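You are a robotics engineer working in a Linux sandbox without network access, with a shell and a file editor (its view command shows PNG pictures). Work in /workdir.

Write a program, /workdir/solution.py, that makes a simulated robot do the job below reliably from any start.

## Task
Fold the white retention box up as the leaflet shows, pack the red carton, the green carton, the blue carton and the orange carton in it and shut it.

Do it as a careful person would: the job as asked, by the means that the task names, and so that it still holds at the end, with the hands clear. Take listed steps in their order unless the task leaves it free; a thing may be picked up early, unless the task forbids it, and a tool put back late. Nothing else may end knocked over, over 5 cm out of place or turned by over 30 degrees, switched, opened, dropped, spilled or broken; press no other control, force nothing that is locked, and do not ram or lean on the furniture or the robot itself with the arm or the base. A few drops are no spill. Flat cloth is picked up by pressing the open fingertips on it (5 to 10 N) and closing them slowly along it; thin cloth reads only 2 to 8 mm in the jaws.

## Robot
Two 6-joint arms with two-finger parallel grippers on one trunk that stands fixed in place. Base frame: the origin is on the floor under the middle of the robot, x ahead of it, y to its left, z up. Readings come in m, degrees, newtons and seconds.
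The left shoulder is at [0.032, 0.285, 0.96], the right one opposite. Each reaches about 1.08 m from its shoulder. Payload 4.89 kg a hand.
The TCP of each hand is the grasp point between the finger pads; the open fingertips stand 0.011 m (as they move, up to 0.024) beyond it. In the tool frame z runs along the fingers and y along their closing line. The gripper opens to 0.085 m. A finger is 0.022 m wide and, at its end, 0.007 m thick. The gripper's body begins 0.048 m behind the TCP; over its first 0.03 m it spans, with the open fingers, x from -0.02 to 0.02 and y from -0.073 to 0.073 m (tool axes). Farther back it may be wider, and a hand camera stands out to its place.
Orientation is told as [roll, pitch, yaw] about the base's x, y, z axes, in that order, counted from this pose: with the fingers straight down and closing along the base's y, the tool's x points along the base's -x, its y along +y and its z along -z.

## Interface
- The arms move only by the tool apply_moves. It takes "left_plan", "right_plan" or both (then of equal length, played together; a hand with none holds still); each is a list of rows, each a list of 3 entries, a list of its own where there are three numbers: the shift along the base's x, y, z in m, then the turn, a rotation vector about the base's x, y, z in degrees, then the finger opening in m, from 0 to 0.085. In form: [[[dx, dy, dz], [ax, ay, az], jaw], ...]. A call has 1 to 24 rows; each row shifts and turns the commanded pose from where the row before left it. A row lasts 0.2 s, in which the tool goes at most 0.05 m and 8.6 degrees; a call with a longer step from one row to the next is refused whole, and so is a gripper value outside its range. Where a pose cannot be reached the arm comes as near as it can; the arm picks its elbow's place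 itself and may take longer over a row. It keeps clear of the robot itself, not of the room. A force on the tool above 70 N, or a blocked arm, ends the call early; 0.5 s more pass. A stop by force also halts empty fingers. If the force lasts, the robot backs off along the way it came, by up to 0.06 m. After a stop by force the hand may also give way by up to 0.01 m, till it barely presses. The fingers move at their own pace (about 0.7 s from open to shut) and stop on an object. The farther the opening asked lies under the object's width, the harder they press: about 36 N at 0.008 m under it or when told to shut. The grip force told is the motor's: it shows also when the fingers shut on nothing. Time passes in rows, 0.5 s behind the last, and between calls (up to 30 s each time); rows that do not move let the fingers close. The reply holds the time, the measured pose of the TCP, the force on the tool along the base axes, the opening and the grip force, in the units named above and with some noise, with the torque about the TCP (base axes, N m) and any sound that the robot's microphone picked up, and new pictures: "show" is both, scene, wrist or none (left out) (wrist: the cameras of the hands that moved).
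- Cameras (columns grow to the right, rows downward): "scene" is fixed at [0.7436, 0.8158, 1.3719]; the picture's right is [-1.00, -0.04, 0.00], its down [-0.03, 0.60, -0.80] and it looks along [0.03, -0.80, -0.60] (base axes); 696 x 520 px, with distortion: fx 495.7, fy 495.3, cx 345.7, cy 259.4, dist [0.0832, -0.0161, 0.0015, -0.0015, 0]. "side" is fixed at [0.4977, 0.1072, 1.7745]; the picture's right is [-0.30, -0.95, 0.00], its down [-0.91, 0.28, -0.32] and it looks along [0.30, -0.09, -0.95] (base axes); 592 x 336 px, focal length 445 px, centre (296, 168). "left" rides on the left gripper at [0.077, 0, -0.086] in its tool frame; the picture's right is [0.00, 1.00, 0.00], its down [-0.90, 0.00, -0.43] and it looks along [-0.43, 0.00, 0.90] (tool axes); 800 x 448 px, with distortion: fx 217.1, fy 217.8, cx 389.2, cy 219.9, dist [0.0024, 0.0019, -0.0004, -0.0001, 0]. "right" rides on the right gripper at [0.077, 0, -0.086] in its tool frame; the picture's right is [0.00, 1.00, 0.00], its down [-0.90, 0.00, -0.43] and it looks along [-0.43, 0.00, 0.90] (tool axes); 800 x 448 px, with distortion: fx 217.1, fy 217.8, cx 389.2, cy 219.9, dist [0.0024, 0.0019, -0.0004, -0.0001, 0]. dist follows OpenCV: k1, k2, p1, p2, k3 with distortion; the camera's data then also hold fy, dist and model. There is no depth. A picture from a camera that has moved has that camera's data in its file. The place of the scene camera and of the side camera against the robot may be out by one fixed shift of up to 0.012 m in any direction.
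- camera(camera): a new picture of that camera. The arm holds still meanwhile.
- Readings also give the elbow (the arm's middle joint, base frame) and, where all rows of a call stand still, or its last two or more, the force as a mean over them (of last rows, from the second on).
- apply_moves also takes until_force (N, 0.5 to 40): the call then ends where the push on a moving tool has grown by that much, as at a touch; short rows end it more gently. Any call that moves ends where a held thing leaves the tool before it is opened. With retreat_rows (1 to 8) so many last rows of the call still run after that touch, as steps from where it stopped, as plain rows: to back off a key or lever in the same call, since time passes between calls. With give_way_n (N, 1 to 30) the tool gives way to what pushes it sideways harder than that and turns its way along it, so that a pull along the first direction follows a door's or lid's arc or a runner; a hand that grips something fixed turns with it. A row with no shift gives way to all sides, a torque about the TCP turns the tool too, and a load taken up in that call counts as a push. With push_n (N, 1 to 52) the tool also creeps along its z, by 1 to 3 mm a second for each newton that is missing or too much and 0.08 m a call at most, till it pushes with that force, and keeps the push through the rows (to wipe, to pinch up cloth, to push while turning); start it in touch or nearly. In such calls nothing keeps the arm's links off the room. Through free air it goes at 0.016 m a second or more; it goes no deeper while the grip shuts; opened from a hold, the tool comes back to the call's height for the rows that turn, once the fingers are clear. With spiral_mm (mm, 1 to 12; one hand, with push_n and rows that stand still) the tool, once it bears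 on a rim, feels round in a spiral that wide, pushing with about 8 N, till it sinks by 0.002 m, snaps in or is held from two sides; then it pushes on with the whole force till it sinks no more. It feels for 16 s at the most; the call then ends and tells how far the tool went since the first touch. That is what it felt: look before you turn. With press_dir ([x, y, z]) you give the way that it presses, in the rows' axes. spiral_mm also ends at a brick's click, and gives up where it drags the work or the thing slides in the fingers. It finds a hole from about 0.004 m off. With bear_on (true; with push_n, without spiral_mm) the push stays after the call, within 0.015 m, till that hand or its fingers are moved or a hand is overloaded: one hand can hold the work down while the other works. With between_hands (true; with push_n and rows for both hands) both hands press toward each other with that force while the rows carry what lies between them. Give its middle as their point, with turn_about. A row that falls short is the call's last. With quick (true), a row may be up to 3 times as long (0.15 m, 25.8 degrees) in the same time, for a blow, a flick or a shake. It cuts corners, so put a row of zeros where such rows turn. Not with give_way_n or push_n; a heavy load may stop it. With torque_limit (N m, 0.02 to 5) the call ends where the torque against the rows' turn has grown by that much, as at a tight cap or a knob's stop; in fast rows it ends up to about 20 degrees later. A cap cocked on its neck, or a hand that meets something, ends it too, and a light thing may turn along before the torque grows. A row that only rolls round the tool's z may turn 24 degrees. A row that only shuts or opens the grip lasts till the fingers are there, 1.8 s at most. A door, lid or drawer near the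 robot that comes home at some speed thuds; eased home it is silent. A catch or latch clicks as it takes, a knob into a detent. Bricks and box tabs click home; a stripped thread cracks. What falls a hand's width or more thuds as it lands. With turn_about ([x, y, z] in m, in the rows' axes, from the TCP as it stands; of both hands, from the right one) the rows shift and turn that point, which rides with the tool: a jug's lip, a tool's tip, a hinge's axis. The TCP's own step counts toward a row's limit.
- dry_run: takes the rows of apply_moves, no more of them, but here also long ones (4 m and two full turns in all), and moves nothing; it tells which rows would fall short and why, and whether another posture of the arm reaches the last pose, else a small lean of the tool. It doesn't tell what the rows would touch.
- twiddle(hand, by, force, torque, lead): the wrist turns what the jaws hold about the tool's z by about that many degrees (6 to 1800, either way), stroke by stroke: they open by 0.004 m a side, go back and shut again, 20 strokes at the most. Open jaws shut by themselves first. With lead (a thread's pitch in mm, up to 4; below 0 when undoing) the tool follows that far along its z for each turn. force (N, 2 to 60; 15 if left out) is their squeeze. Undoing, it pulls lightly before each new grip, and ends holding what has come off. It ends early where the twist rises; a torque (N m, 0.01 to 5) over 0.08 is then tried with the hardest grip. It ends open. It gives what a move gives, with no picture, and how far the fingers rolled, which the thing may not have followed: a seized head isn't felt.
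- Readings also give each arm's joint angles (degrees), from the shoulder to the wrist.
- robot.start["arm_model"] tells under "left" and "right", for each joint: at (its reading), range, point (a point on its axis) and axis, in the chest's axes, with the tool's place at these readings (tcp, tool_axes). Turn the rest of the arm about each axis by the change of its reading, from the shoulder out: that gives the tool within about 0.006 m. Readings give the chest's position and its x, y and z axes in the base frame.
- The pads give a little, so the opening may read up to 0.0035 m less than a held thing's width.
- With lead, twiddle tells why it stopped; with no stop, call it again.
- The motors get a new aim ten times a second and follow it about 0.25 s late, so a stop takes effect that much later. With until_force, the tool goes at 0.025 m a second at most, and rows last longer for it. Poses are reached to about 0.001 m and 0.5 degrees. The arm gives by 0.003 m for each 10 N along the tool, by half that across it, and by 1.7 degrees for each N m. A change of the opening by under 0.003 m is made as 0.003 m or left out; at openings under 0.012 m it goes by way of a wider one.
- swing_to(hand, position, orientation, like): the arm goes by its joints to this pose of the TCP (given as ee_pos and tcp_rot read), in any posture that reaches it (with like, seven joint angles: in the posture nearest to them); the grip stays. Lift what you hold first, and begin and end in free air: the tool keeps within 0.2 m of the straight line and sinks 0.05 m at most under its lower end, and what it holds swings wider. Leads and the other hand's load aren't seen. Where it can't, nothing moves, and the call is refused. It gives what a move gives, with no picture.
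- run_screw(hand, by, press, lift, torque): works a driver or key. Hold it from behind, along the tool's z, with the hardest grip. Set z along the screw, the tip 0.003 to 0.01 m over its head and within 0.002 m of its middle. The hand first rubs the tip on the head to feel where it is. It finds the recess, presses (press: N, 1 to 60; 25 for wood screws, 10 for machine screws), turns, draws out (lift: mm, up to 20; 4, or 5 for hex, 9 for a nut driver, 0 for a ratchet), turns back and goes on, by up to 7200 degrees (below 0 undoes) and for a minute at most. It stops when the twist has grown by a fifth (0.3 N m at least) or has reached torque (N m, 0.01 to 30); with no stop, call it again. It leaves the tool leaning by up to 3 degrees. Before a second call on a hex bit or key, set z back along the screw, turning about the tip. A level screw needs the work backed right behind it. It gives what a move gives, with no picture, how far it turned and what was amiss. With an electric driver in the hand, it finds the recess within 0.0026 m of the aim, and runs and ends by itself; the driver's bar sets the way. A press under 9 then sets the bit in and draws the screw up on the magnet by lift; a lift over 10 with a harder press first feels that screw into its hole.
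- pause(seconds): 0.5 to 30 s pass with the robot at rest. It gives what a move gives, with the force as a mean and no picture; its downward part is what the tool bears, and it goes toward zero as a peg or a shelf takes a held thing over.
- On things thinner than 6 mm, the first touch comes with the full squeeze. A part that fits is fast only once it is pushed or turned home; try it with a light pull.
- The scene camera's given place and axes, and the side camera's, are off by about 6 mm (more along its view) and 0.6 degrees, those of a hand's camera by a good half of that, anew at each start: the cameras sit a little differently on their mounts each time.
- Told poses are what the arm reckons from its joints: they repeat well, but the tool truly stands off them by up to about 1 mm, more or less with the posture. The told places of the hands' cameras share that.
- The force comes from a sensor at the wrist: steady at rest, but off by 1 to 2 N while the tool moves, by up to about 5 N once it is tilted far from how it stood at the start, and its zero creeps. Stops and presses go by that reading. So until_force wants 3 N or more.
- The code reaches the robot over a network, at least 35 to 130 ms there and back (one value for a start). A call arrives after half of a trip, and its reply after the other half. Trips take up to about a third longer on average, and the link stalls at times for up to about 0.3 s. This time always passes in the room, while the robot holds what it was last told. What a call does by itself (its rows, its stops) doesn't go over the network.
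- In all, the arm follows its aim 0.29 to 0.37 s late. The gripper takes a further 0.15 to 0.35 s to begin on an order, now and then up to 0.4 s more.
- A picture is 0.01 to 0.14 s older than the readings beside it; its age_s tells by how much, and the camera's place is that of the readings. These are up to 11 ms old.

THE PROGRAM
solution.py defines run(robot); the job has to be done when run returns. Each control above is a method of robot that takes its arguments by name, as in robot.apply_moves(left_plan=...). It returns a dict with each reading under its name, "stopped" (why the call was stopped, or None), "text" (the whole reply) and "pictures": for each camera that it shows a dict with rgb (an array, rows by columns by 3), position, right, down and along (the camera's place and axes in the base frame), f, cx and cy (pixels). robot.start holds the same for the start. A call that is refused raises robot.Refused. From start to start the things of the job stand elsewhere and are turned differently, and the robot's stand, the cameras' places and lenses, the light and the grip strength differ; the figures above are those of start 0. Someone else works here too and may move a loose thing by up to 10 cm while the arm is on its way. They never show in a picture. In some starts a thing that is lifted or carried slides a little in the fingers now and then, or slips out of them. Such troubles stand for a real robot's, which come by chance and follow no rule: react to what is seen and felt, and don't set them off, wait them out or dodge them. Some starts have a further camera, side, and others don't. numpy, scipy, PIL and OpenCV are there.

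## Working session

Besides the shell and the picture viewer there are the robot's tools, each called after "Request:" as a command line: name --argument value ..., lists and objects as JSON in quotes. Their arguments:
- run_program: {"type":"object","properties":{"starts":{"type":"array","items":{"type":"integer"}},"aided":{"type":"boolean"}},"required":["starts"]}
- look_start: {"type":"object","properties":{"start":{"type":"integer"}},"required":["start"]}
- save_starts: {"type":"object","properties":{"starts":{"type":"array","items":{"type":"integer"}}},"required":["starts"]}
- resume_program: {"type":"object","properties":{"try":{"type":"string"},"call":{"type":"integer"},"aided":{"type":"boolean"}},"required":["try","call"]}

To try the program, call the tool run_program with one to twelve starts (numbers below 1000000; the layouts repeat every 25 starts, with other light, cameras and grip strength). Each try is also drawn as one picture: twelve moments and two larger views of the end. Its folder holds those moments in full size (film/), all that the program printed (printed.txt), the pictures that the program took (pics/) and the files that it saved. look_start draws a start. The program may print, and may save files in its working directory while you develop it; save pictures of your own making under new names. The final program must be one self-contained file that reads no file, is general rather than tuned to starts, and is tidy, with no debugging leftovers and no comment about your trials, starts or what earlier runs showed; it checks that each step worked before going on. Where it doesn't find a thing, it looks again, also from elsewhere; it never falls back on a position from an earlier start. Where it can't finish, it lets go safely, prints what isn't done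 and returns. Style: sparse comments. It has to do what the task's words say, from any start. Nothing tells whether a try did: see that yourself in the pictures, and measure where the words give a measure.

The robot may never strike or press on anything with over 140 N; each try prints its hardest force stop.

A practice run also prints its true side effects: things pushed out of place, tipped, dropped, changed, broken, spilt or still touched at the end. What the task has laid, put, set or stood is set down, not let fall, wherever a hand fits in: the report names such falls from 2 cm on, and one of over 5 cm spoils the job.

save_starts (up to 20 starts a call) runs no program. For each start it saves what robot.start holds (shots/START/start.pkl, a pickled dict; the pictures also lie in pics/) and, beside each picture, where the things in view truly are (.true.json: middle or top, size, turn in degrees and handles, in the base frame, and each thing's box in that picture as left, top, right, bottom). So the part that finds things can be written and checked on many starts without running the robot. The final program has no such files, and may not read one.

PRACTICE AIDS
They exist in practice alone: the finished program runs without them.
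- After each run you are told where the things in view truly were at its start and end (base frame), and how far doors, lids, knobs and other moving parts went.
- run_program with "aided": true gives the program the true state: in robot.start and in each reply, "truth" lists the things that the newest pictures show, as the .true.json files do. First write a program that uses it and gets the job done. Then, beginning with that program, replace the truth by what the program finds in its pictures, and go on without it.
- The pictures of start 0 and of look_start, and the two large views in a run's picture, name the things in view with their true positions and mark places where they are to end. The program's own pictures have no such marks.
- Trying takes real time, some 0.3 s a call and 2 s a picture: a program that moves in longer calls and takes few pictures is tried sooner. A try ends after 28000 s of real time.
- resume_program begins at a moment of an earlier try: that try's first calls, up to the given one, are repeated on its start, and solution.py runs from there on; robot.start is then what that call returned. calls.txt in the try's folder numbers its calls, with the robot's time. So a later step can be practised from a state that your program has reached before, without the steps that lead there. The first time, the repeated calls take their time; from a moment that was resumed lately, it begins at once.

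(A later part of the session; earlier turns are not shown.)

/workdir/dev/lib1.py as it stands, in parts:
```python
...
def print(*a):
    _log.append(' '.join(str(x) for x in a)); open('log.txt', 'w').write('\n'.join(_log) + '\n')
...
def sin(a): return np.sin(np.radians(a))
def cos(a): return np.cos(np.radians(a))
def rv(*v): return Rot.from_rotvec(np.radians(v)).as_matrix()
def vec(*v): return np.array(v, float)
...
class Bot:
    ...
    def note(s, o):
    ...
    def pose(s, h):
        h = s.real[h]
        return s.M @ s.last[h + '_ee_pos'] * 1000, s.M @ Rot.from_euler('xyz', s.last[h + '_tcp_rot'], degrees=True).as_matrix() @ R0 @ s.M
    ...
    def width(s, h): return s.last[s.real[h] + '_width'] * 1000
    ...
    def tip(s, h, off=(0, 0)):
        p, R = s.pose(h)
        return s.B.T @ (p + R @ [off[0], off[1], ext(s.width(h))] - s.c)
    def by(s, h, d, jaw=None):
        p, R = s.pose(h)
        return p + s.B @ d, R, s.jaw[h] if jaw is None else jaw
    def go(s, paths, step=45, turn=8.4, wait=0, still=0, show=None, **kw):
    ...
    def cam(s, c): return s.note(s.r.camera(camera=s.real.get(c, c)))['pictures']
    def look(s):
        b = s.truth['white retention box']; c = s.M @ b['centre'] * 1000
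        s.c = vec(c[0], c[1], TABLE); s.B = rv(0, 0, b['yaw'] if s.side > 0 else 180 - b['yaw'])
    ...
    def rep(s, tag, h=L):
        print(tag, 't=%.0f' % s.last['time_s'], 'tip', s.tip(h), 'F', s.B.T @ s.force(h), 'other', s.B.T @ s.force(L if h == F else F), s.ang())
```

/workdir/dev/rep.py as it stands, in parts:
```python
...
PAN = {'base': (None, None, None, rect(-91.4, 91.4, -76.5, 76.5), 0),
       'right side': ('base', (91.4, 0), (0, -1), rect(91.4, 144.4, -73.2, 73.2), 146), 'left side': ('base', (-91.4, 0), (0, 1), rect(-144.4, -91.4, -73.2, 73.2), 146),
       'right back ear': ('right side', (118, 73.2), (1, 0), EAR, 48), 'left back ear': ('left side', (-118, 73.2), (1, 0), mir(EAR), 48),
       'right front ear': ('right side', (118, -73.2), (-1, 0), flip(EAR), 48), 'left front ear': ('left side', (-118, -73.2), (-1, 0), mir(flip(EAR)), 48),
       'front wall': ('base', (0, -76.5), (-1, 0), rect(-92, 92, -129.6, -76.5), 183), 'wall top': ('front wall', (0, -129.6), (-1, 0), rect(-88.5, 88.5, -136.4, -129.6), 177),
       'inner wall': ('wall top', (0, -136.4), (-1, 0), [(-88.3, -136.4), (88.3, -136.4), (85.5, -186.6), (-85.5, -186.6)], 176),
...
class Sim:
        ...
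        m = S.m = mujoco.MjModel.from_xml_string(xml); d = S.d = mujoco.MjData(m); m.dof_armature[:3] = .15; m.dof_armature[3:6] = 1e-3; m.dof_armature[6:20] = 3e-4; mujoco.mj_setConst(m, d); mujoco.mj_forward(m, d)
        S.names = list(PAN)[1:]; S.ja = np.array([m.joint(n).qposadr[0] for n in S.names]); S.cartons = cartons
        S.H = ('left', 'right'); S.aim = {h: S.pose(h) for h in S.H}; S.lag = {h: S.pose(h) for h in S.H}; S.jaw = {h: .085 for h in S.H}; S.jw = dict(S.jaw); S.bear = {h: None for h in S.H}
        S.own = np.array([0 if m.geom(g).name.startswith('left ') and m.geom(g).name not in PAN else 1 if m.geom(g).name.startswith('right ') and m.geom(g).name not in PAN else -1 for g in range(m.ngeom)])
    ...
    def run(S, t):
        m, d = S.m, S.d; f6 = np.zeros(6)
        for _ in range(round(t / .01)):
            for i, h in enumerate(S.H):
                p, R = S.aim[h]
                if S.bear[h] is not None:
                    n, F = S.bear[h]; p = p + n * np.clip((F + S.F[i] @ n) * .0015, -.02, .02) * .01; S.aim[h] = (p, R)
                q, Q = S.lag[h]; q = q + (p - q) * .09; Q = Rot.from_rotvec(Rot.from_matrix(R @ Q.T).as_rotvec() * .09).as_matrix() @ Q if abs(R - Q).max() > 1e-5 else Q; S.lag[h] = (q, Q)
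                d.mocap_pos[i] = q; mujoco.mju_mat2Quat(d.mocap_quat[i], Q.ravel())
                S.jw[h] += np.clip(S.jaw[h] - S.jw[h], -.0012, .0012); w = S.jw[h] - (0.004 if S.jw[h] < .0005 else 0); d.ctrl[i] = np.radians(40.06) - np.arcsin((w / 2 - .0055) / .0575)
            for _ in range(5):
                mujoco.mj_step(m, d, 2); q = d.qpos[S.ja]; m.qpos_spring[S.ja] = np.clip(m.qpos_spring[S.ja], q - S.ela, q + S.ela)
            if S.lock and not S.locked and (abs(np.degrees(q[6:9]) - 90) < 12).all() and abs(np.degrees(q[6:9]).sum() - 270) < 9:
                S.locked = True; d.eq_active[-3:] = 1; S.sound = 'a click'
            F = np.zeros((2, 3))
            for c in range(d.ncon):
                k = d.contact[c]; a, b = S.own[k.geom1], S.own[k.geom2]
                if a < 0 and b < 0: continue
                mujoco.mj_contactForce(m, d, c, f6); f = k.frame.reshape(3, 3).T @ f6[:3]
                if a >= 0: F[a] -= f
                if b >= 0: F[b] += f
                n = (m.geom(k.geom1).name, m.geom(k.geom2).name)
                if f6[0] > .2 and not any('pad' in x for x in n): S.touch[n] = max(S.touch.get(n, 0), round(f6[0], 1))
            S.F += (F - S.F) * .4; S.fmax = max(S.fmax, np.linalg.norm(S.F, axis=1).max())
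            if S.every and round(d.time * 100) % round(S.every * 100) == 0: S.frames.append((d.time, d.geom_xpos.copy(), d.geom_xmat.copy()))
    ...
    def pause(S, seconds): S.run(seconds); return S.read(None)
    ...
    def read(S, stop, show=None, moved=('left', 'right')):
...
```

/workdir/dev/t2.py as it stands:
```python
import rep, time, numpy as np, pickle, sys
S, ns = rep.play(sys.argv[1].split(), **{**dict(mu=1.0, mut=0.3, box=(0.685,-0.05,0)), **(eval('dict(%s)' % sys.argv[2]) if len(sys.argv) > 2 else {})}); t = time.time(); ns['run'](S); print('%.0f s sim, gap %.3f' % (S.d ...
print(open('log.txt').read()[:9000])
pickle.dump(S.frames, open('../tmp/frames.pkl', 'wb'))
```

```bash
cd /workdir/dev; python - <<'EOF'
s=open('rep.py').read()
s=s.replace("q = d.qpos[S.ja]; m.qpos_spring[S.ja] = np.clip(m.qpos_spring[S.ja], q - S.ela, q + S.ela)",
"q = d.qpos[S.ja]\n            r = m.qpos_spring[S.ja]; S.peak = np.maximum(S.peak, np.degrees(q)); r = r + np.maximum(.65 * (q - .175) - r, 0) * .012 + np.minimum(q + .2 + np.maximum(r, 0) * 1.5 - r, 0) * .012; m.qpos_spring[S.ja] = r\n            m.jnt_stiffness[1:15] = S.len * np.interp(S.peak, [0, 10, 20, 35, 60, 85, 104, 180], [1.2, 1.2, .85, .65, .4, .22, .15, .13])")
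s=s.replace("S.cartons = cartons\n","S.cartons = cartons; S.peak = np.zeros(14); S.len = np.array([PAN[n][4] for n in S.names]) / 146\n        assert [m.joint(i + 1).name for i in range(14)] == S.names or print([m.joint(i + 1).name for i in range(14)])\n")
s=s.replace("S.names = list(PAN)[1:];","S.names = [m.joint(i + 1).name for i in range(14)];")
s=s.replace("ext = 0","ext = 0")
open('rep.py','w').write(s)
EOF
cat > m1.py <<'EOF'
DOWN = vec(0, 0, -1); UP = -DOWN
def hold(b, h, x, y, R, via=()):
    b.go({h: [*via, b.at(vec(x, y, 90), R), b.at(vec(x, y, 12), R)]})
    b.go({h: [b.by(h, vec(0, 0, 0))]}, still=3, push_n=35, bear_on=True, press_dir=DOWN)
def unhold(b, h, y):
    b.go({h: [b.by(h, vec(0, 0, 20)), b.by(h, vec(0, np.sign(y) * 30, 90)), b.at(vec(0, y, 110), tool(np.sign(y) * 90, 0, np.sign(y) * 10))]})
def drag(b, c, yaw, force=8):
    G = {F: (vec(0, -100, 0), tool(180, -8, -8)), L: (vec(0, 160, 0), tool(180, -8, 8))}
    b.go({h: [b.at(p + [0, 0, 60], R), b.at(p + [0, 0, 9], R)] for h, (p, R) in G.items()})
    b.go({h: [b.by(h, vec(0, 0, 0))] for h in G}, still=2, push_n=force, press_dir=DOWN); b.rep('press')
    G = {h: (b.tip(h), b.B.T @ b.pose(h)[1]) for h in G}; b.c = vec(*c, TABLE); b.B = rv(0, 0, yaw)
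    b.go({h: [b.at(p, R)] for h, (p, R) in G.items()}, step=10, turn=3, wait=2, still=2, push_n=force, press_dir=DOWN); b.rep('drag')
    b.go({h: [b.by(h, vec(0, 0, 60))] for h in G})
class Crease:
    """The upright plane across a crease of the base: r outward from the crease, z up."""
    def __init__(s, b, out, hinge, length, cam, along=0):
        s.b = b; s.out = vec(*out, 0); s.hinge = hinge; s.length = length; s.cam = cam; s.along = along; s.side = 0
    def tool(s, lean): return tool(s.cam, s.out[0] * lean, s.out[1] * lean + s.side)
    def at(s, r, z, lean, jaw=0, corner=1):
        R = s.tool(lean); lead = -s.out @ tool(s.cam)[:, :2]
        return s.b.at(s.out * (s.hinge + r) + vec(0, s.along, z), R, jaw, lead * [11 * corner, jaw / 2 + 3.5 + 3.5 * corner])
    def on(s, a, lean, depth, jaw=0):
        t = max(a, 90 - lean)
        return s.at(s.length * cos(a) + 1.5 * sin(a) - depth * cos(t), 1.5 + s.length * sin(a) - 1.5 * cos(a) - depth * sin(t), lean, jaw)
    def prise(s, h, force, top):
        b = s.b
        b.go({h: [s.at(s.length + 8, 80, 2), s.at(s.length + 8, 5, 2)]})
        b.go({h: [s.at(s.length + 8, -5, 2)]}, until_force=3); b.rep('table', h)
        b.go({h: [b.by(h, s.out * -5)]}, still=2, push_n=force, press_dir=-s.out); b.rep('edge', h)
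        path = [b.by(h, s.out * (s.length * (cos(a) - 1) - 0.1 * a) + UP * s.length * sin(a)) for a in top * np.linspace(0, 1, 21)[1:] ** 1.5]
        b.go({h: path}, wait=3, still=1, push_n=force, press_dir=-s.out); b.rep('prised', h)
def steps(n, *keys):
    keys = np.array(keys, float); a = np.linspace(keys[0, 0], keys[-1, 0], n)
    return np.stack([np.interp(a, keys[:, 0], k) for k in keys.T], 1)
def shifted(b, w, d): return w[0] + b.B @ d, w[1], w[2]
def dwell(b, t): b.note(b.r.pause(seconds=t))
def overbend(b, h, c, first):
    c.side = -8; c.along = -25
    path = [c.on(*k) for k in steps(20, *first, (110, 12, 12), (143, 5, 12))]
    b.go({h: [shifted(b, path[0], c.out * 10), *path]}, still=2); b.rep('side', h); dwell(b, 4)
    b.go({h: [c.on(110, 10, 12), c.on(70, 10, 12), c.at(40, 90, 5)]}); b.rep('side rest', h)
def near_side(b):
    c = Crease(b, (-1, 0), 91.4, 53, 180, -25); c.side = -8
    b.go({F: [b.at(vec(-120, -130, 110), tool(180, 0, -10)), c.at(85, 80, 35), c.at(85, -22, 35)]})
    overbend(b, F, c, [(-8, 35, 12), (60, 25, 12)])
def far_side(b):
    c = Crease(b, (1, 0), 91.4, 53, 180, 10)
    b.go({F: [b.at(vec(130, -130, 80), tool())]})
    c.prise(F, 14, 48)
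    b.go({F: [c.at(50, 30, 2), c.at(62, 18, 2)]}, step=10); b.rep('released', F)
    overbend(b, F, c, [(21, 2, 15), (55, 5, 12)])
    b.go({F: [b.at(vec(120, -130, 110), tool(180, 0, -10))]})
def ear(b, h, sx, sy, top=140):
    R = tool(90 * sy, 0, 10 * sy)
    def W(a, jaw=None, z=33):
        d = vec(-sx * sin(a), sy * cos(a), 0); n = vec(sx * cos(a), sy * sin(a), 0)
        p = vec(sx * np.interp(a, [90, 125], [97, 92.4]), sy * 73.2, z) + 42 * d + n * (1.5 + 3.5 * abs(cos(a)) + 11 * abs(sin(a)))
        jaw = jaw or 95 - abs(p[0]) - 3.5
        return b.at(p + [sx * (jaw / 2 + 3.5), 0, 0], R, jaw)
    b.go({h: [W(-25, 52, 90), W(-25, 52)]})
    b.go({h: [W(a, 52) for a in np.linspace(-25, 112, 14)[1:]] + [W(a) for a in np.linspace(122, top, 3)]}, still=4); b.rep('ear', h); dwell(b, 3)
    b.go({h: [W(125, 52), W(100, 52), W(75, 52), W(70, 52, 90)]}); b.rep('ear rest', h)
def front(b):
    c = Crease(b, (0, -1), 76.5, 110, 180)
    c.prise(F, 13, 42)
    path = [c.on(*k) for k in steps(8, (12, 42, 14), (45, 45, 17), (68, 40, 17))]
    b.go({F: [c.at(105, 62, 2), c.at(130, 35, 2), shifted(b, path[0], c.out * 15)]}, step=15); b.rep('released', F)
    path += [c.on(*k) for k in [(72, 40, 17, 12), (76, 39, 17, 24), (80, 38, 17, 36), (84, 37, 17, 44), (90, 35, 17, 44)]]
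    b.go({F: path}, still=1); b.rep('wall up', F)
    path = [c.at(-40 * sin(a) + 1.5 * cos(a), 54.6 + 40 * cos(a) + 1.5 * sin(a), lean, 44, corner) for a, lean, corner in steps(8, (12, 35, 1), (60, 25, 1), (90, 20, -1))]
    b.go({F: path}, still=1); b.rep('top over', F)
    for a, lean in steps(7, (12, 18), (45, 10), (90, 0)):
        r, z = -6.8 - 36 * cos(a) - 1.5 * sin(a), 54.6 - 36 * sin(a) + 1.5 * cos(a)
        b.go({F: [c.at(r, z, lean, (1.5 - r) / cos(lean), -1)]}, step=10, still=1); b.rep('tuck %.1f' % b.width(F), F)
    b.go({F: [b.by(F, vec(0, 0, 0), 0)]}, still=2); b.rep('pinch %.1f' % b.width(F), F)
    b.go({F: [b.by(F, vec(0, 0, 0), 40)]}, still=2); b.rep('open', F)
    b.go({F: [b.by(F, vec(0, 0, 70))]}); b.rep('clear', F)
def place(b, c):
    for i in range(3):
        b.look(); d = vec(*c) - b.c[:2]; yaw = np.degrees(np.arctan2(b.B[1, 0], b.B[0, 0]))
        if np.abs(d).max() < 8 and abs(yaw) < 3: break
        drag(b, c + 0.15 * d, -0.15 * yaw)
def sides(b):
    b.go({F: [b.at(vec(60, -150, 80), tool())]})
    hold(b, L, 0, 15, tool(90, 0, 27)); b.rep('hold'); b.look()
    far_side(b); b.look(); near_side(b); b.look()
def ears(b):
    b.go({F: [b.at(vec(-110, -130, 100), tool(-90, 0, -10), 52)]})
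    ear(b, F, -1, -1); ear(b, F, 1, -1); unhold(b, L, 150)
    b.look(); hold(b, F, 0, -10, tool(-90, 0, -25)); b.look()
    ear(b, L, 1, 1); ear(b, L, -1, 1); unhold(b, F, -170)
EOF
cat > r1.py <<'EOF'
def run(robot):
    try: job(robot)
    except Halt: pass
def job(robot):
    b = Bot(robot); place(b, (690, -60)); sides(b); ears(b); b.cam(F)
    b.look(); hold(b, L, 0, 15, tool(90, 0, 25)); b.look(); front(b); b.cam(F); b.cam(L)
EOF
python t2.py "lib1.py m1.py r1.py" "box=(0.69,-0.06,0)" | cut -c1-200
```

```text
143 s sim, gap 0.019 {('left front ear', 'right foll-1'): 15.3, ('right back ear', 'left foll-1'): 5.0} {'left': 53, 'right': 32}
hold t=8 tip [-0.  15.   7.3] F [ 0.   0.4 35. ] other [0. 0. 0.]  box [690.  -60.  741.5] 0.0 0
table t=12 tip [163.4  10.   -0.4] F [0. 0. 0.] other [ 0.   0.3 35.5]  box [690.  -60.  741.6] 0.0 0
edge t=14 tip [152.3   9.7   0. ] F [14.  -1.2  1.7] other [-10.5   0.8  34.8]  box [686.8 -59.8 741.7] -0.2 0
prised t=20 tip [134.1   9.9  40.9] F [13.7  0.5  8.6] other [-10.3   0.8  35.4] RS=50 box [686.8 -59.8 741.7] -0.2 0
released t=22 tip [164.3  10.   17.6] F [0. 0. 0.] other [-10.1   0.8  35.2] RS=23 box [686.9 -59.8 741.6] -0.2 0
side t=27 tip [ 73.5 -25.2  31. ] F [15.9 -0.5 25.7] other [-9.7  0.7 35.2] RS=132 RBE=-4 RFE=-3 box [686.9 -59.8 741.6] -0.2 0
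side rest t=32 tip [142.3 -25.   89.1] F [0. 0. 0.] other [-8.6  0.5 35.6] RS=79 box [686.7 -59.9 741.7] -0.3 0
side t=43 tip [-73.7 -25.2  31.7] F [-17.3  -0.8  29.2] other [-0.6  0.5 35. ] RS=79 LS=133 LBE=-4 LFE=-4 box [688.4 -60.  741.7] -0.0 0
side rest t=48 tip [-142.4  -24.9   89. ] F [0. 0. 0.] other [-0.   0.4 35.3] RS=79 LS=80 box [688.8 -60.  741.7] 0.0 0
ear t=57 tip [-78.6 -50.9  34.5] F [ -6.7 -11.    8.5] other [ 8.5 13.  35.1] RS=79 LS=130 LBE=-2 LFE=-2 box [696.6 -50.9 741.6] 3.6 0
ear rest t=62 tip [-91.5 -99.8  90.1] F [0. 0. 0.] other [ 6.6  1.2 34.9] RS=79 LS=80 box [700.  -52.3 741.6] 6.2 0
ear t=69 tip [ 78.2 -48.8  33.1] F [ 2.7 -2.5  1.1] other [-1.8  5.  35. ] RS=114 RFE=1 LS=80 box [697.4 -50.9 741.6] 5.8 0
ear rest t=74 tip [ 91.5 -99.8  90.1] F [0. 0. 0.] other [-2.   4.5 34.6] RS=79 LS=80 box [697.3 -51.  741.6] 5.7 0
ear t=87 tip [78.6 50.4 34.2] F [5.7 9.3 6.9] other [ -7.9 -11.7  36.4] RS=130 RBE=-2 RFE=-2 LS=80 box [690.  -61.7 741.6] 9.5 0
ear rest t=91 tip [91.5 99.8 90. ] F [0. 0. 0.] other [-5.6 -0.7 35. ] RS=79 LS=80 box [686.5 -60.6 741.5] 12.2 0
ear t=98 tip [-78.3  48.8  33.2] F [-2.8  2.5  1.5] other [-0.6 -2.1 34.7] RS=79 LS=118 LBE=2 box [688.  -61.3 741.6] 12.3 0
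ear rest t=103 tip [-91.5  99.7  90. ] F [0. 0. 0.] other [-0.3 -1.7 34.8] RS=79 LS=80 box [688.1 -61.2 741.6] 12.2 0
table t=113 tip [   0.  -201.5   -0.6] F [0. 0. 0.] other [ 0.   0.1 34.7] RS=79 LS=80 box [688.1 -61.2 741.6] 12.2 0
edge t=116 tip [   0.  -187.1   -0.6] F [  0.  -13.1  -0.3] other [ 0.1  7.5 34.6] RS=79 LS=80 box [687.3 -57.2 741.6] 12.2 0
prised t=121 tip [   0.  -107.9   73. ] F [0. 0. 0.] other [ 0.   7.3 35.6] RS=79 LS=80 WT=2 IW=1 box [687.3 -57.2 741.6] 12.2 0
released t=125 tip [  -0.1 -192.8    7.8] F [0. 0. 0.] other [-0.   7.  34.9] RS=79 LS=80 WT=2 IW=1 box [687.3 -57.3 741.6] 12.2 0
wall up t=128 tip [  -0.  -101.7   77.8] F [0. 0. 0.] other [ 0.   6.8 35.2] RS=79 LS=80 WT=2 IW=1 box [687.3 -57.3 741.6] 12.2 0
top over t=131 tip [ -0.  -57.2  48.6] F [0. 0. 0.] other [ 0.   6.7 35.5] RS=79 LS=80 WT=2 IW=1 box [687.3 -57.4 741.6] 12.2 0
tuck 46.1 t=132 tip [  0.  -56.1  41.5] F [0. 0. 0.] other [ 0.   6.6 34.6] RS=79 LS=80 WT=2 IW=1 box [687.3 -57.4 741.6] 12.2 0
tuck 43.0 t=133 tip [  0.1 -57.3  35.2] F [0. 0. 0.] other [-0.   6.6 34.6] RS=79 LS=80 WT=2 IW=1 box [687.3 -57.4 741.6] 12.2 0
tuck 38.4 t=134 tip [ -0.  -59.2  29.8] F [0. 0. 0.] other [-0.   6.5 34.1] RS=79 LS=80 WT=2 IW=1 box [687.3 -57.4 741.6] 12.2 0
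tuck 32.5 t=135 tip [ -0.  -61.9  25.2] F [0. 0. 0.] other [-0.1  6.3 34.9] RS=79 LS=80 WT=2 IW=1 box [687.3 -57.4 741.6] 12.2 0
tuck 25.6 t=136 tip [ -0.  -65.3  21.5] F [0. 0. 0.] other [-0.1  6.4 34.9] RS=79 LS=80 WT=2 IW=1 box [687.3 -57.5 741.6] 12.2 0
tuck 17.9 t=138 tip [  0.  -69.1  19.5] F [0. 0. 0.] other [-0.  6. 35.] RS=79 LS=80 WT=2 IW=1 box [687.3 -57.5 741.6] 12.2 0
tuck 9.8 t=139 tip [ -0.  -73.   18.6] F [0. 0. 0.] other [-0.   5.9 34.9] RS=79 LS=80 WT=2 IW=1 box [687.3 -57.5 741.6] 12.2 0
pinch 0.0 t=140 tip [ -0.  -73.   18.8] F [0. 0. 0.] other [-0.   5.9 35.2] RS=79 LS=80 WT=2 IW=1 box [687.3 -57.5 741.6] 12.1 0
open t=142 tip [ -0.  -73.   20.6] F [0. 0. 0.] other [-0.1  5.8 34.5] RS=79 LS=80 WT=2 IW=1 box [687.3 -57.5 741.6] 12.1 0
clear t=143 tip [ -0.  -73.   90.6] F [0. 0. 0.] other [-0.1  5.7 34.8] RS=79 LS=80 WT=2 IW=1 box [687.3 -57.5 741.6] 12.1 0
```

```bash
cd /workdir/dev; python - <<'EOF'
s=open('m1.py').read()
a=s.index('def ear('); e=s.index('def front(')
s=s[:a]+'''def ear(b, h, sx, sy, top=142):
    def W(a, jaw, z=33):
        d = vec(-sx * sin(a), sy * cos(a), 0)
        return b.at(vec(sx * 92, sy * 73.2, z) + 39 * d, tool(90 * sy + sx * sy * a + 180 * (sx < 0)), jaw)
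    b.go({h: [W(0, 45, 90), W(0, 45), W(0, 6)]}, still=2); b.rep('fork %.1f' % b.width(h), h)
    b.go({h: [W(a, 6) for a in np.linspace(0, top, 19)[1:]]}, still=2); b.rep('ear', h); dwell(b, 3)
    b.go({h: [W(a, 6) for a in np.linspace(top, 84, 9)[1:]] + [W(84, 25)]}, still=2)
    b.go({h: [W(84, 25, 90)]}); b.rep('ear rest', h)
'''+s[e:]
s=s.replace("hold(b, L, 0, 15, tool(90, 0, 27))","hold(b, L, -10, 25, tool(90, -5, 30))").replace("hold(b, F, 0, -10, tool(-90, 0, -25))","hold(b, F, -20, -15, tool(-90, -8, -27))")
s=s.replace("b.go({F: [b.at(vec(-110, -130, 100), tool(-90, 0, -10), 52)]})\n    ","")
s=s.replace("(143, 5, 12)","(140, 5, 12)").replace("91.4, 53, 180, 10)","91.4, 53, 180, 20)")
open('m1.py','w').write(s)
EOF
python t2.py "lib1.py m1.py r1.py" "box=(0.69,-0.06,0)" | cut -c1-200
```

```text
159 s sim, gap 0.018 {} {'left': 58, 'right': 30}
hold t=8 tip [-10.2  25.    8.3] F [-0.3  0.8 37.7] other [0. 0. 0.]  box [689.9 -60.  741.6] -0.0 0
table t=12 tip [163.4  20.   -0.4] F [0. 0. 0.] other [-0.4  0.7 34.8]  box [689.9 -60.  741.7] -0.0 0
edge t=14 tip [151.9  19.7  -0.3] F [14.1 -1.5  0.4] other [-11.7   1.1  35.1]  box [686.4 -60.  741.7] -0.2 0
prised t=20 tip [134.3  19.7  40.6] F [14.4  0.4  9. ] other [-11.6   1.   35.5] RS=49 box [686.4 -60.  741.7] -0.2 0
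released t=21 tip [164.4  20.   17.7] F [0. 0. 0.] other [-9.9  0.9 34.7] RS=22 box [686.9 -60.  741.7] -0.1 0
side t=27 tip [ 74.1 -25.   31.6] F [12.2 -0.3 20.1] other [-9.5  0.8 35. ] RS=131 RBE=-3 RFE=-2 box [687.  -60.  741.6] -0.2 0
side rest t=32 tip [142.3 -25.   89. ] F [0. 0. 0.] other [-9.3  0.8 36.4] RS=79 box [687.  -60.1 741.6] -0.2 0
side t=43 tip [-74.3 -25.1  31.9] F [-12.9  -0.4  21.1] other [-2.5  0.6 34.7] RS=79 LS=131 LBE=-3 LFE=-3 box [689.1 -60.  741.6] 0.1 0
side rest t=48 tip [-142.3  -25.    89. ] F [0. 0. 0.] other [-2.7  0.6 35.5] RS=79 LS=79 box [689.3 -60.1 741.6] 0.2 0
fork 6.0 t=52 tip [ -92.1 -112.2   33. ] F [-0.7  0.1  0.7] other [-2.9  0.6 36.7] RS=79 LS=87 LFE=2 box [689.3 -60.1 741.6] 0.2 0
ear t=57 tip [-67.9 -42.6  33.2] F [ 0.5 -0.9  1. ] other [-2.8  0.6 35.2] RS=79 LS=86 LFE=138 box [689.2 -60.  741.6] 0.2 0
ear rest t=64 tip [-53.2 -77.3  90. ] F [0. 0. 0.] other [-3.1  0.7 37.5] RS=79 LS=79 LFE=83 box [689.1 -60.  741.6] 0.1 0
fork 6.0 t=68 tip [  92.  -112.1   33. ] F [ 0.4 -0.   0.4] other [-3.3  0.6 36.7] RS=86 RFE=2 LS=79 LFE=83 box [689.1 -60.  741.6] 0.1 0
ear t=73 tip [ 67.9 -42.7  33.2] F [-0.5 -0.8  1. ] other [-3.3  0.6 35.3] RS=85 RFE=139 LS=79 LFE=83 box [689.1 -60.  741.6] 0.1 0
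ear rest t=80 tip [ 53.2 -77.3  90. ] F [0. 0. 0.] other [-3.5  0.6 34.1] RS=79 RFE=83 LS=79 LFE=83 box [689.  -60.  741.6] 0.1 0
fork 6.0 t=90 tip [ 92.  112.2  33. ] F [ 0.4 -0.   0.4] other [-0.8 -0.3 35.5] RS=87 RBE=2 RFE=83 LS=79 LFE=83 box [689.  -60.  741.6] 0.1 0
ear t=95 tip [67.9 42.6 33.1] F [-0.4  1.   0.9] other [-0.7 -0.3 35.1] RS=85 RBE=138 RFE=83 LS=79 LFE=83 box [689.  -60.  741.7] 0.1 0
ear rest t=102 tip [53.2 77.3 90.1] F [0. 0. 0.] other [-0.7 -0.3 36.9] RS=79 RBE=83 RFE=83 LS=79 LFE=83 box [689.  -60.  741.6] 0.1 0
fork 6.0 t=106 tip [-92.1 112.2  33. ] F [-0.4 -0.1 -0.1] other [-1.1 -0.2 36.4] RS=79 RBE=83 RFE=83 LS=87 LBE=2 LFE=83 box [689.  -60.  741.6] 0.1 0
ear t=111 tip [-67.9  42.8  33.1] F [0.4 1.  0.9] other [-0.9 -0.3 35.3] RS=79 RBE=83 RFE=83 LS=86 LBE=138 LFE=83 box [689.  -60.  741.6] 0.1 0
ear rest t=118 tip [-53.3  77.3  90.1] F [0. 0. 0.] other [-1.1 -0.2 35.4] RS=79 RBE=83 RFE=83 LS=79 LBE=83 LFE=83 box [688.9 -60.  741.6] 0.1 0
table t=130 tip [   0.  -201.4   -0.6] F [0.  0.1 0.2] other [ 0.   0.1 34.5] RS=79 RBE=83 RFE=83 LS=79 LBE=83 LFE=83 box [688.9 -60.  741.6] 0.1 0
edge t=132 tip [  -0.  -187.4   -0.5] F [ -0.  -13.    0.6] other [ 0.   7.8 35.2] RS=79 RBE=83 RFE=83 LS=79 LBE=83 LFE=83 box [688.9 -56.2 741.6] 0.1 0
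prised t=138 tip [  -0.  -135.2   73.1] F [0. 0. 0.] other [ 0.   7.7 34.9] RS=79 RBE=83 RFE=83 LS=79 LBE=83 LFE=83 FW=4 WT=3 IW=1 box [688.9 -56.1 741.6] 0.1 0
released t=141 tip [   0.  -192.9    7.9] F [0. 0. 0.] other [ 0.   7.6 35. ] RS=79 RBE=83 RFE=83 LS=79 LBE=83 LFE=83 FW=4 WT=3 IW=1 box [688.9 -56.2 741.6] 0.1 0
wall up t=144 tip [  -0.  -102.1   78.8] F [-0.  -3.6  4.3] other [ 0.   9.7 35. ] RS=79 RBE=83 RFE=83 LS=79 LBE=83 LFE=83 FW=53 WT=40 IW=26 box [688.9 -54.9 741.6] 0.1 0
top over t=147 tip [ -0.1 -63.5  55.8] F [ -0.2 -25.3  45.5] other [-0.1  8.1 39.3] RS=90 RBE=83 RFE=89 LS=90 LBE=83 LFE=90 FW=58 WT=104 IW=5 box [688.4 -49.8 741.6] 0.4 0
tuck 47.6 t=148 tip [  0.1 -62.4  45.9] F [  0.2 -25.4  28.7] other [-0.1  8.1 37.8] RS=90 RBE=83 RFE=90 LS=90 LBE=83 LFE=90 FW=36 WT=111 IW=9 box [688.4 -38.2 741.6] 0.4 0
tuck 43.7 t=149 tip [ -0.  -60.3  36.8] F [  0.2 -16.1  11.7] other [-0.1  9.5 40.4] RS=76 RBE=83 RFE=113 LS=76 LBE=83 LFE=113 FW=27 WT=124 IW=16 box [688.4 -32.4 741.6] 0.4 0
tuck 39.1 t=151 tip [ -0.  -62.2  31.3] F [ -0.  -12.1   9.5] other [-0.1  9.7 34.7] RS=74 RBE=83 RFE=110 LS=74 LBE=83 LFE=110 FW=23 WT=130 IW=18 box [688.4 -32.  741.6] 0.4 0
tuck 32.7 t=152 tip [ -0.  -62.7  26.4] F [-0.  -3.4  6.5] other [-0.1  9.9 38.3] RS=76 RBE=83 RFE=106 LS=76 LBE=83 LFE=106 FW=18 WT=134 IW=21 box [688.4 -32.  741.6] 0.4 0
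tuck 25.8 t=153 tip [ -0.  -64.4  22.6] F [0.  3.4 4.8] other [ 0.   9.2 36.8] RS=76 RBE=83 RFE=105 LS=76 LBE=83 LFE=105 FW=14 WT=136 IW=23 box [688.4 -32.3 741.6] 0.4 0
tuck 18.1 t=154 tip [  0.1 -68.   20.4] F [0.  4.2 5.4] other [ 0.   7.  37.1] RS=76 RBE=83 RFE=104 LS=76 LBE=83 LFE=104 FW=13 WT=139 IW=23 box [688.4 -32.6 741.6] 0.4 0
tuck 10.0 t=155 tip [ -0.  -72.1  19.5] F [0.1 3.9 5.1] other [ 0.   7.1 35.4] RS=76 RBE=83 RFE=101 LS=76 LBE=83 LFE=102 FW=11 WT=140 IW=23 box [688.4 -32.6 741.6] 0.4 0
pinch 0.0 t=156 tip [ -0.  -72.   20.8] F [0. 0. 6.] other [ 0.   6.3 35. ] RS=77 RBE=83 RFE=102 LS=77 LBE=83 LFE=102 FW=12 WT=138 IW=21 box [688.4 -32.5 741.6] 0.4 0
open t=158 tip [ -0.  -72.4  23.5] F [ 0.1 -2.1  5.2] other [ 0.   6.4 36.1] RS=74 RBE=83 RFE=114 LS=74 LBE=83 LFE=114 FW=20 WT=138 IW=21 box [688.4 -32.3 741.6] 0.4 0
clear t=159 tip [ -0.  -72.5  93.6] F [0. 0. 0.] other [ 0.   6.3 35. ] RS=79 RBE=83 RFE=83 LS=79 LBE=83 LFE=83 FW=34 WT=85 IW=12 box [688.4 -32.3 741.7] 0.4 0
```

```bash
cd /workdir/dev; python - <<'EOF'
s=open('m1.py').read()
a=s.index('def front('); e=s.index('def place(')
s=s[:a]+'''def front(b):
    c = Crease(b, (0, -1), 76.5, 110, -90)
    c.prise(F, 13, 42)
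    b.go({F: [c.at(105, 62, 2), c.at(135, 40, 2)]}, step=15); b.rep('released', F)
    c.cam = 180
    path = [c.on(*k) for k in steps(8, (10, 55, 12), (30, 58, 14), (58, 55, 18))]
    b.go({F: [c.at(135, 40, 30), shifted(b, path[0], c.out * 20)]})
    path += [c.on(*k) for k in [(63, 54, 20, 12), (68, 52, 22, 24), (73, 50, 24, 36), (79, 48, 26, 46), (85, 46, 27, 46), (91, 44, 27, 46)]]
    b.go({F: path}, still=1); b.rep('wall up', F)
    path = [c.at(-r * sin(a) + 1.5 * cos(a), 54.6 + r * cos(a) + 1.5 * sin(a), lean, 46, corner) for a, r, lean, corner in steps(8, (12, 31, 42, 1), (60, 38, 28, 1), (90, 43, 20, -1))]
    b.go({F: path}, still=1); b.rep('top over', F)
    for a, lean in steps(7, (12, 18), (45, 10), (90, 0)):
        r, z = -6.8 - 36 * cos(a) - 1.5 * sin(a), 54.6 - 36 * sin(a) + 1.5 * cos(a)
        b.go({F: [c.at(r, z, lean, (1.5 - r) / cos(lean), -1)]}, step=10, still=1); b.rep('tuck %.1f' % b.width(F), F)
    b.go({F: [b.by(F, vec(0, 0, 0), 0)]}, still=2); b.rep('pinch %.1f' % b.width(F), F)
    b.go({F: [b.by(F, vec(0, 0, 0), 40)]}, still=2); b.rep('open', F)
    b.go({F: [b.by(F, vec(0, 0, 70))]}); b.rep('clear', F)
'''+s[e:]
s=s.replace("c.prise(F, 13, 42)\n","c.prise(F, 13, 42); b.look()\n").replace("c.prise(F, 14, 48)\n","c.prise(F, 14, 48); b.look()\n")
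open('m1.py','w').write(s)
EOF
python t2.py "lib1.py m1.py r1.py" "box=(0.69,-0.06,0),mu=0.8" | cut -c1-200 | sed -n '1,9p;22,100p'
```

```text
160 s sim, gap 0.018 {('blue', 'right drv-1'): 32.9, ('blue', 'right cpl-1'): 19.2} {'left': 58, 'right': 30}
hold t=8 tip [-10.2  25.    8.3] F [-0.3  0.7 35.4] other [0. 0. 0.]  box [689.9 -60.  741.6] -0.0 0
table t=12 tip [163.4  20.   -0.4] F [0.  0.  0.1] other [-0.3  0.6 34.6]  box [689.9 -60.  741.7] -0.0 0
edge t=14 tip [152.   19.7  -0.3] F [15.3 -1.4  1.2] other [-11.2   1.   34.5]  box [686.4 -60.  741.7] -0.1 0
prised t=20 tip [134.4  19.7  40.6] F [14.   0.5  8.6] other [-11.2   1.   35.3] RS=49 box [686.5 -60.  741.7] -0.1 0
released t=21 tip [164.4  20.   17.6] F [0. 0. 0.] other [-10.1   0.9  35. ] RS=22 box [686.7 -60.  741.7] -0.1 0
side t=27 tip [ 76.  -25.   32.1] F [20.4  0.1 22.2] other [-10.    0.9  35. ] RS=132 RBE=-4 RFE=-4 box [686.7 -60.  741.7] -0.2 0
side rest t=32 tip [142.4 -24.9  89. ] F [0. 0. 0.] other [-10.    0.8  34.9] RS=79 box [686.6 -60.1 741.6] -0.3 0
side t=43 tip [-74.4 -25.   31.6] F [-13.6  -0.3  19.8] other [-2.2  0.7 35.8] RS=79 LS=131 LBE=-3 LFE=-3 box [689.  -60.  741.6] 0.1 0
ear rest t=118 tip [-53.3  77.3  90.1] F [0. 0. 0.] other [-0.9 -0.2 34.7] RS=80 RBE=83 RFE=83 LS=79 LBE=83 LFE=83 box [688.8 -60.1 741.6] 0.1 0
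table t=128 tip [  -0.1 -205.5   -0.4] F [0. 0. 0.] other [ 0.   0.1 36.1] RS=80 RBE=83 RFE=83 LS=79 LBE=83 LFE=83 box [688.8 -60.  741.6] 0.1 0
edge t=130 tip [  -0.  -194.3   -0.2] F [ -0.  -12.    1.4] other [ 0.   9.5 30.8] RS=80 RBE=83 RFE=83 LS=79 LBE=83 LFE=83 box [688.8 -56.9 741.6] 0.1 0
prised t=135 tip [  -0.  -134.4   73.4] F [0. 0. 0.] other [ 0.  10.3 35.3] RS=80 RBE=83 RFE=83 LS=79 LBE=83 LFE=83 FW=2 WT=1 box [688.8 -56.9 741.6] 0.1 0
released t=138 tip [   0.  -220.1   39.6] F [0. 0. 0.] other [ 0.  10.6 36.5] RS=80 RBE=83 RFE=83 LS=79 LBE=83 LFE=83 FW=2 WT=1 box [688.8 -57.  741.6] 0.1 0
wall up t=145 tip [  0.  -99.   64.1] F [ 0.1 -3.9  3.7] other [-0.1 13.8 35. ] RS=80 RBE=83 RFE=83 LS=79 LBE=83 LFE=83 FW=3 WT=34 IW=77 box [688.8 -54.2 741.5] 0.1 0
top over t=148 tip [ -0.  -55.1  48.2] F [0. 0. 0.] other [-0.1 10.2 35.1] RS=80 RBE=83 RFE=83 LS=79 LBE=83 LFE=83 FW=2 WT=16 IW=48 box [688.9 -55.  741.5] 0.1 0
tuck 46.1 t=149 tip [ -0.  -56.1  41.5] F [0. 0. 0.] other [-0.1 10.2 35. ] RS=80 RBE=83 RFE=83 LS=79 LBE=83 LFE=83 FW=2 WT=16 IW=48 box [688.9 -55.1 741.6] 0.1 0
tuck 43.0 t=150 tip [ -0.  -57.2  35.2] F [0. 0. 0.] other [-0.1 10.2 35. ] RS=80 RBE=83 RFE=83 LS=79 LBE=83 LFE=83 FW=2 WT=16 IW=48 box [688.9 -55.1 741.6] 0.1 0
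tuck 38.4 t=151 tip [ -0.  -59.2  29.8] F [0. 0. 0.] other [-0.1 10.  35. ] RS=80 RBE=83 RFE=83 LS=79 LBE=83 LFE=83 FW=2 WT=16 IW=48 box [688.9 -55.1 741.6] 0.1 0
tuck 32.5 t=152 tip [  0.1 -62.   25.2] F [0. 0. 0.] other [-0.1 10.  35. ] RS=80 RBE=83 RFE=83 LS=79 LBE=83 LFE=83 FW=2 WT=16 IW=48 box [688.9 -55.1 741.6] 0.1 0
tuck 25.6 t=153 tip [ -0.  -65.2  21.5] F [0. 0. 0.] other [-0.1  9.9 35. ] RS=80 RBE=83 RFE=83 LS=79 LBE=83 LFE=83 FW=2 WT=16 IW=48 box [688.9 -55.1 741.6] 0.1 0
tuck 17.9 t=154 tip [ -0.  -69.   19.5] F [0. 0. 0.] other [-0.1  9.8 34.9] RS=80 RBE=83 RFE=83 LS=79 LBE=83 LFE=83 FW=2 WT=16 IW=48 box [688.9 -55.2 741.6] 0.1 0
tuck 9.8 t=156 tip [ -0.  -73.1  18.6] F [0. 0. 0.] other [-0.1  9.6 35. ] RS=80 RBE=83 RFE=83 LS=79 LBE=83 LFE=83 FW=2 WT=16 IW=48 box [688.9 -55.2 741.6] 0.1 0
pinch 0.0 t=157 tip [ -0.  -73.1  18.8] F [0. 0. 0.] other [-0.1  9.6 36.5] RS=80 RBE=83 RFE=83 LS=79 LBE=83 LFE=83 FW=2 WT=16 IW=48 box [688.9 -55.2 741.6] 0.1 0
open t=158 tip [ -0.  -73.1  20.6] F [0. 0. 0.] other [-0.1  9.4 34.7] RS=80 RBE=83 RFE=83 LS=79 LBE=83 LFE=83 FW=2 WT=16 IW=48 box [688.9 -55.2 741.6] 0.1 0
clear t=160 tip [ -0.  -73.1  90.6] F [0. 0. 0.] other [-0.1  9.3 34.8] RS=80 RBE=83 RFE=83 LS=79 LBE=83 LFE=83 FW=2 WT=16 IW=48 box [688.9 -55.3 741.6] 0.1 0
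```

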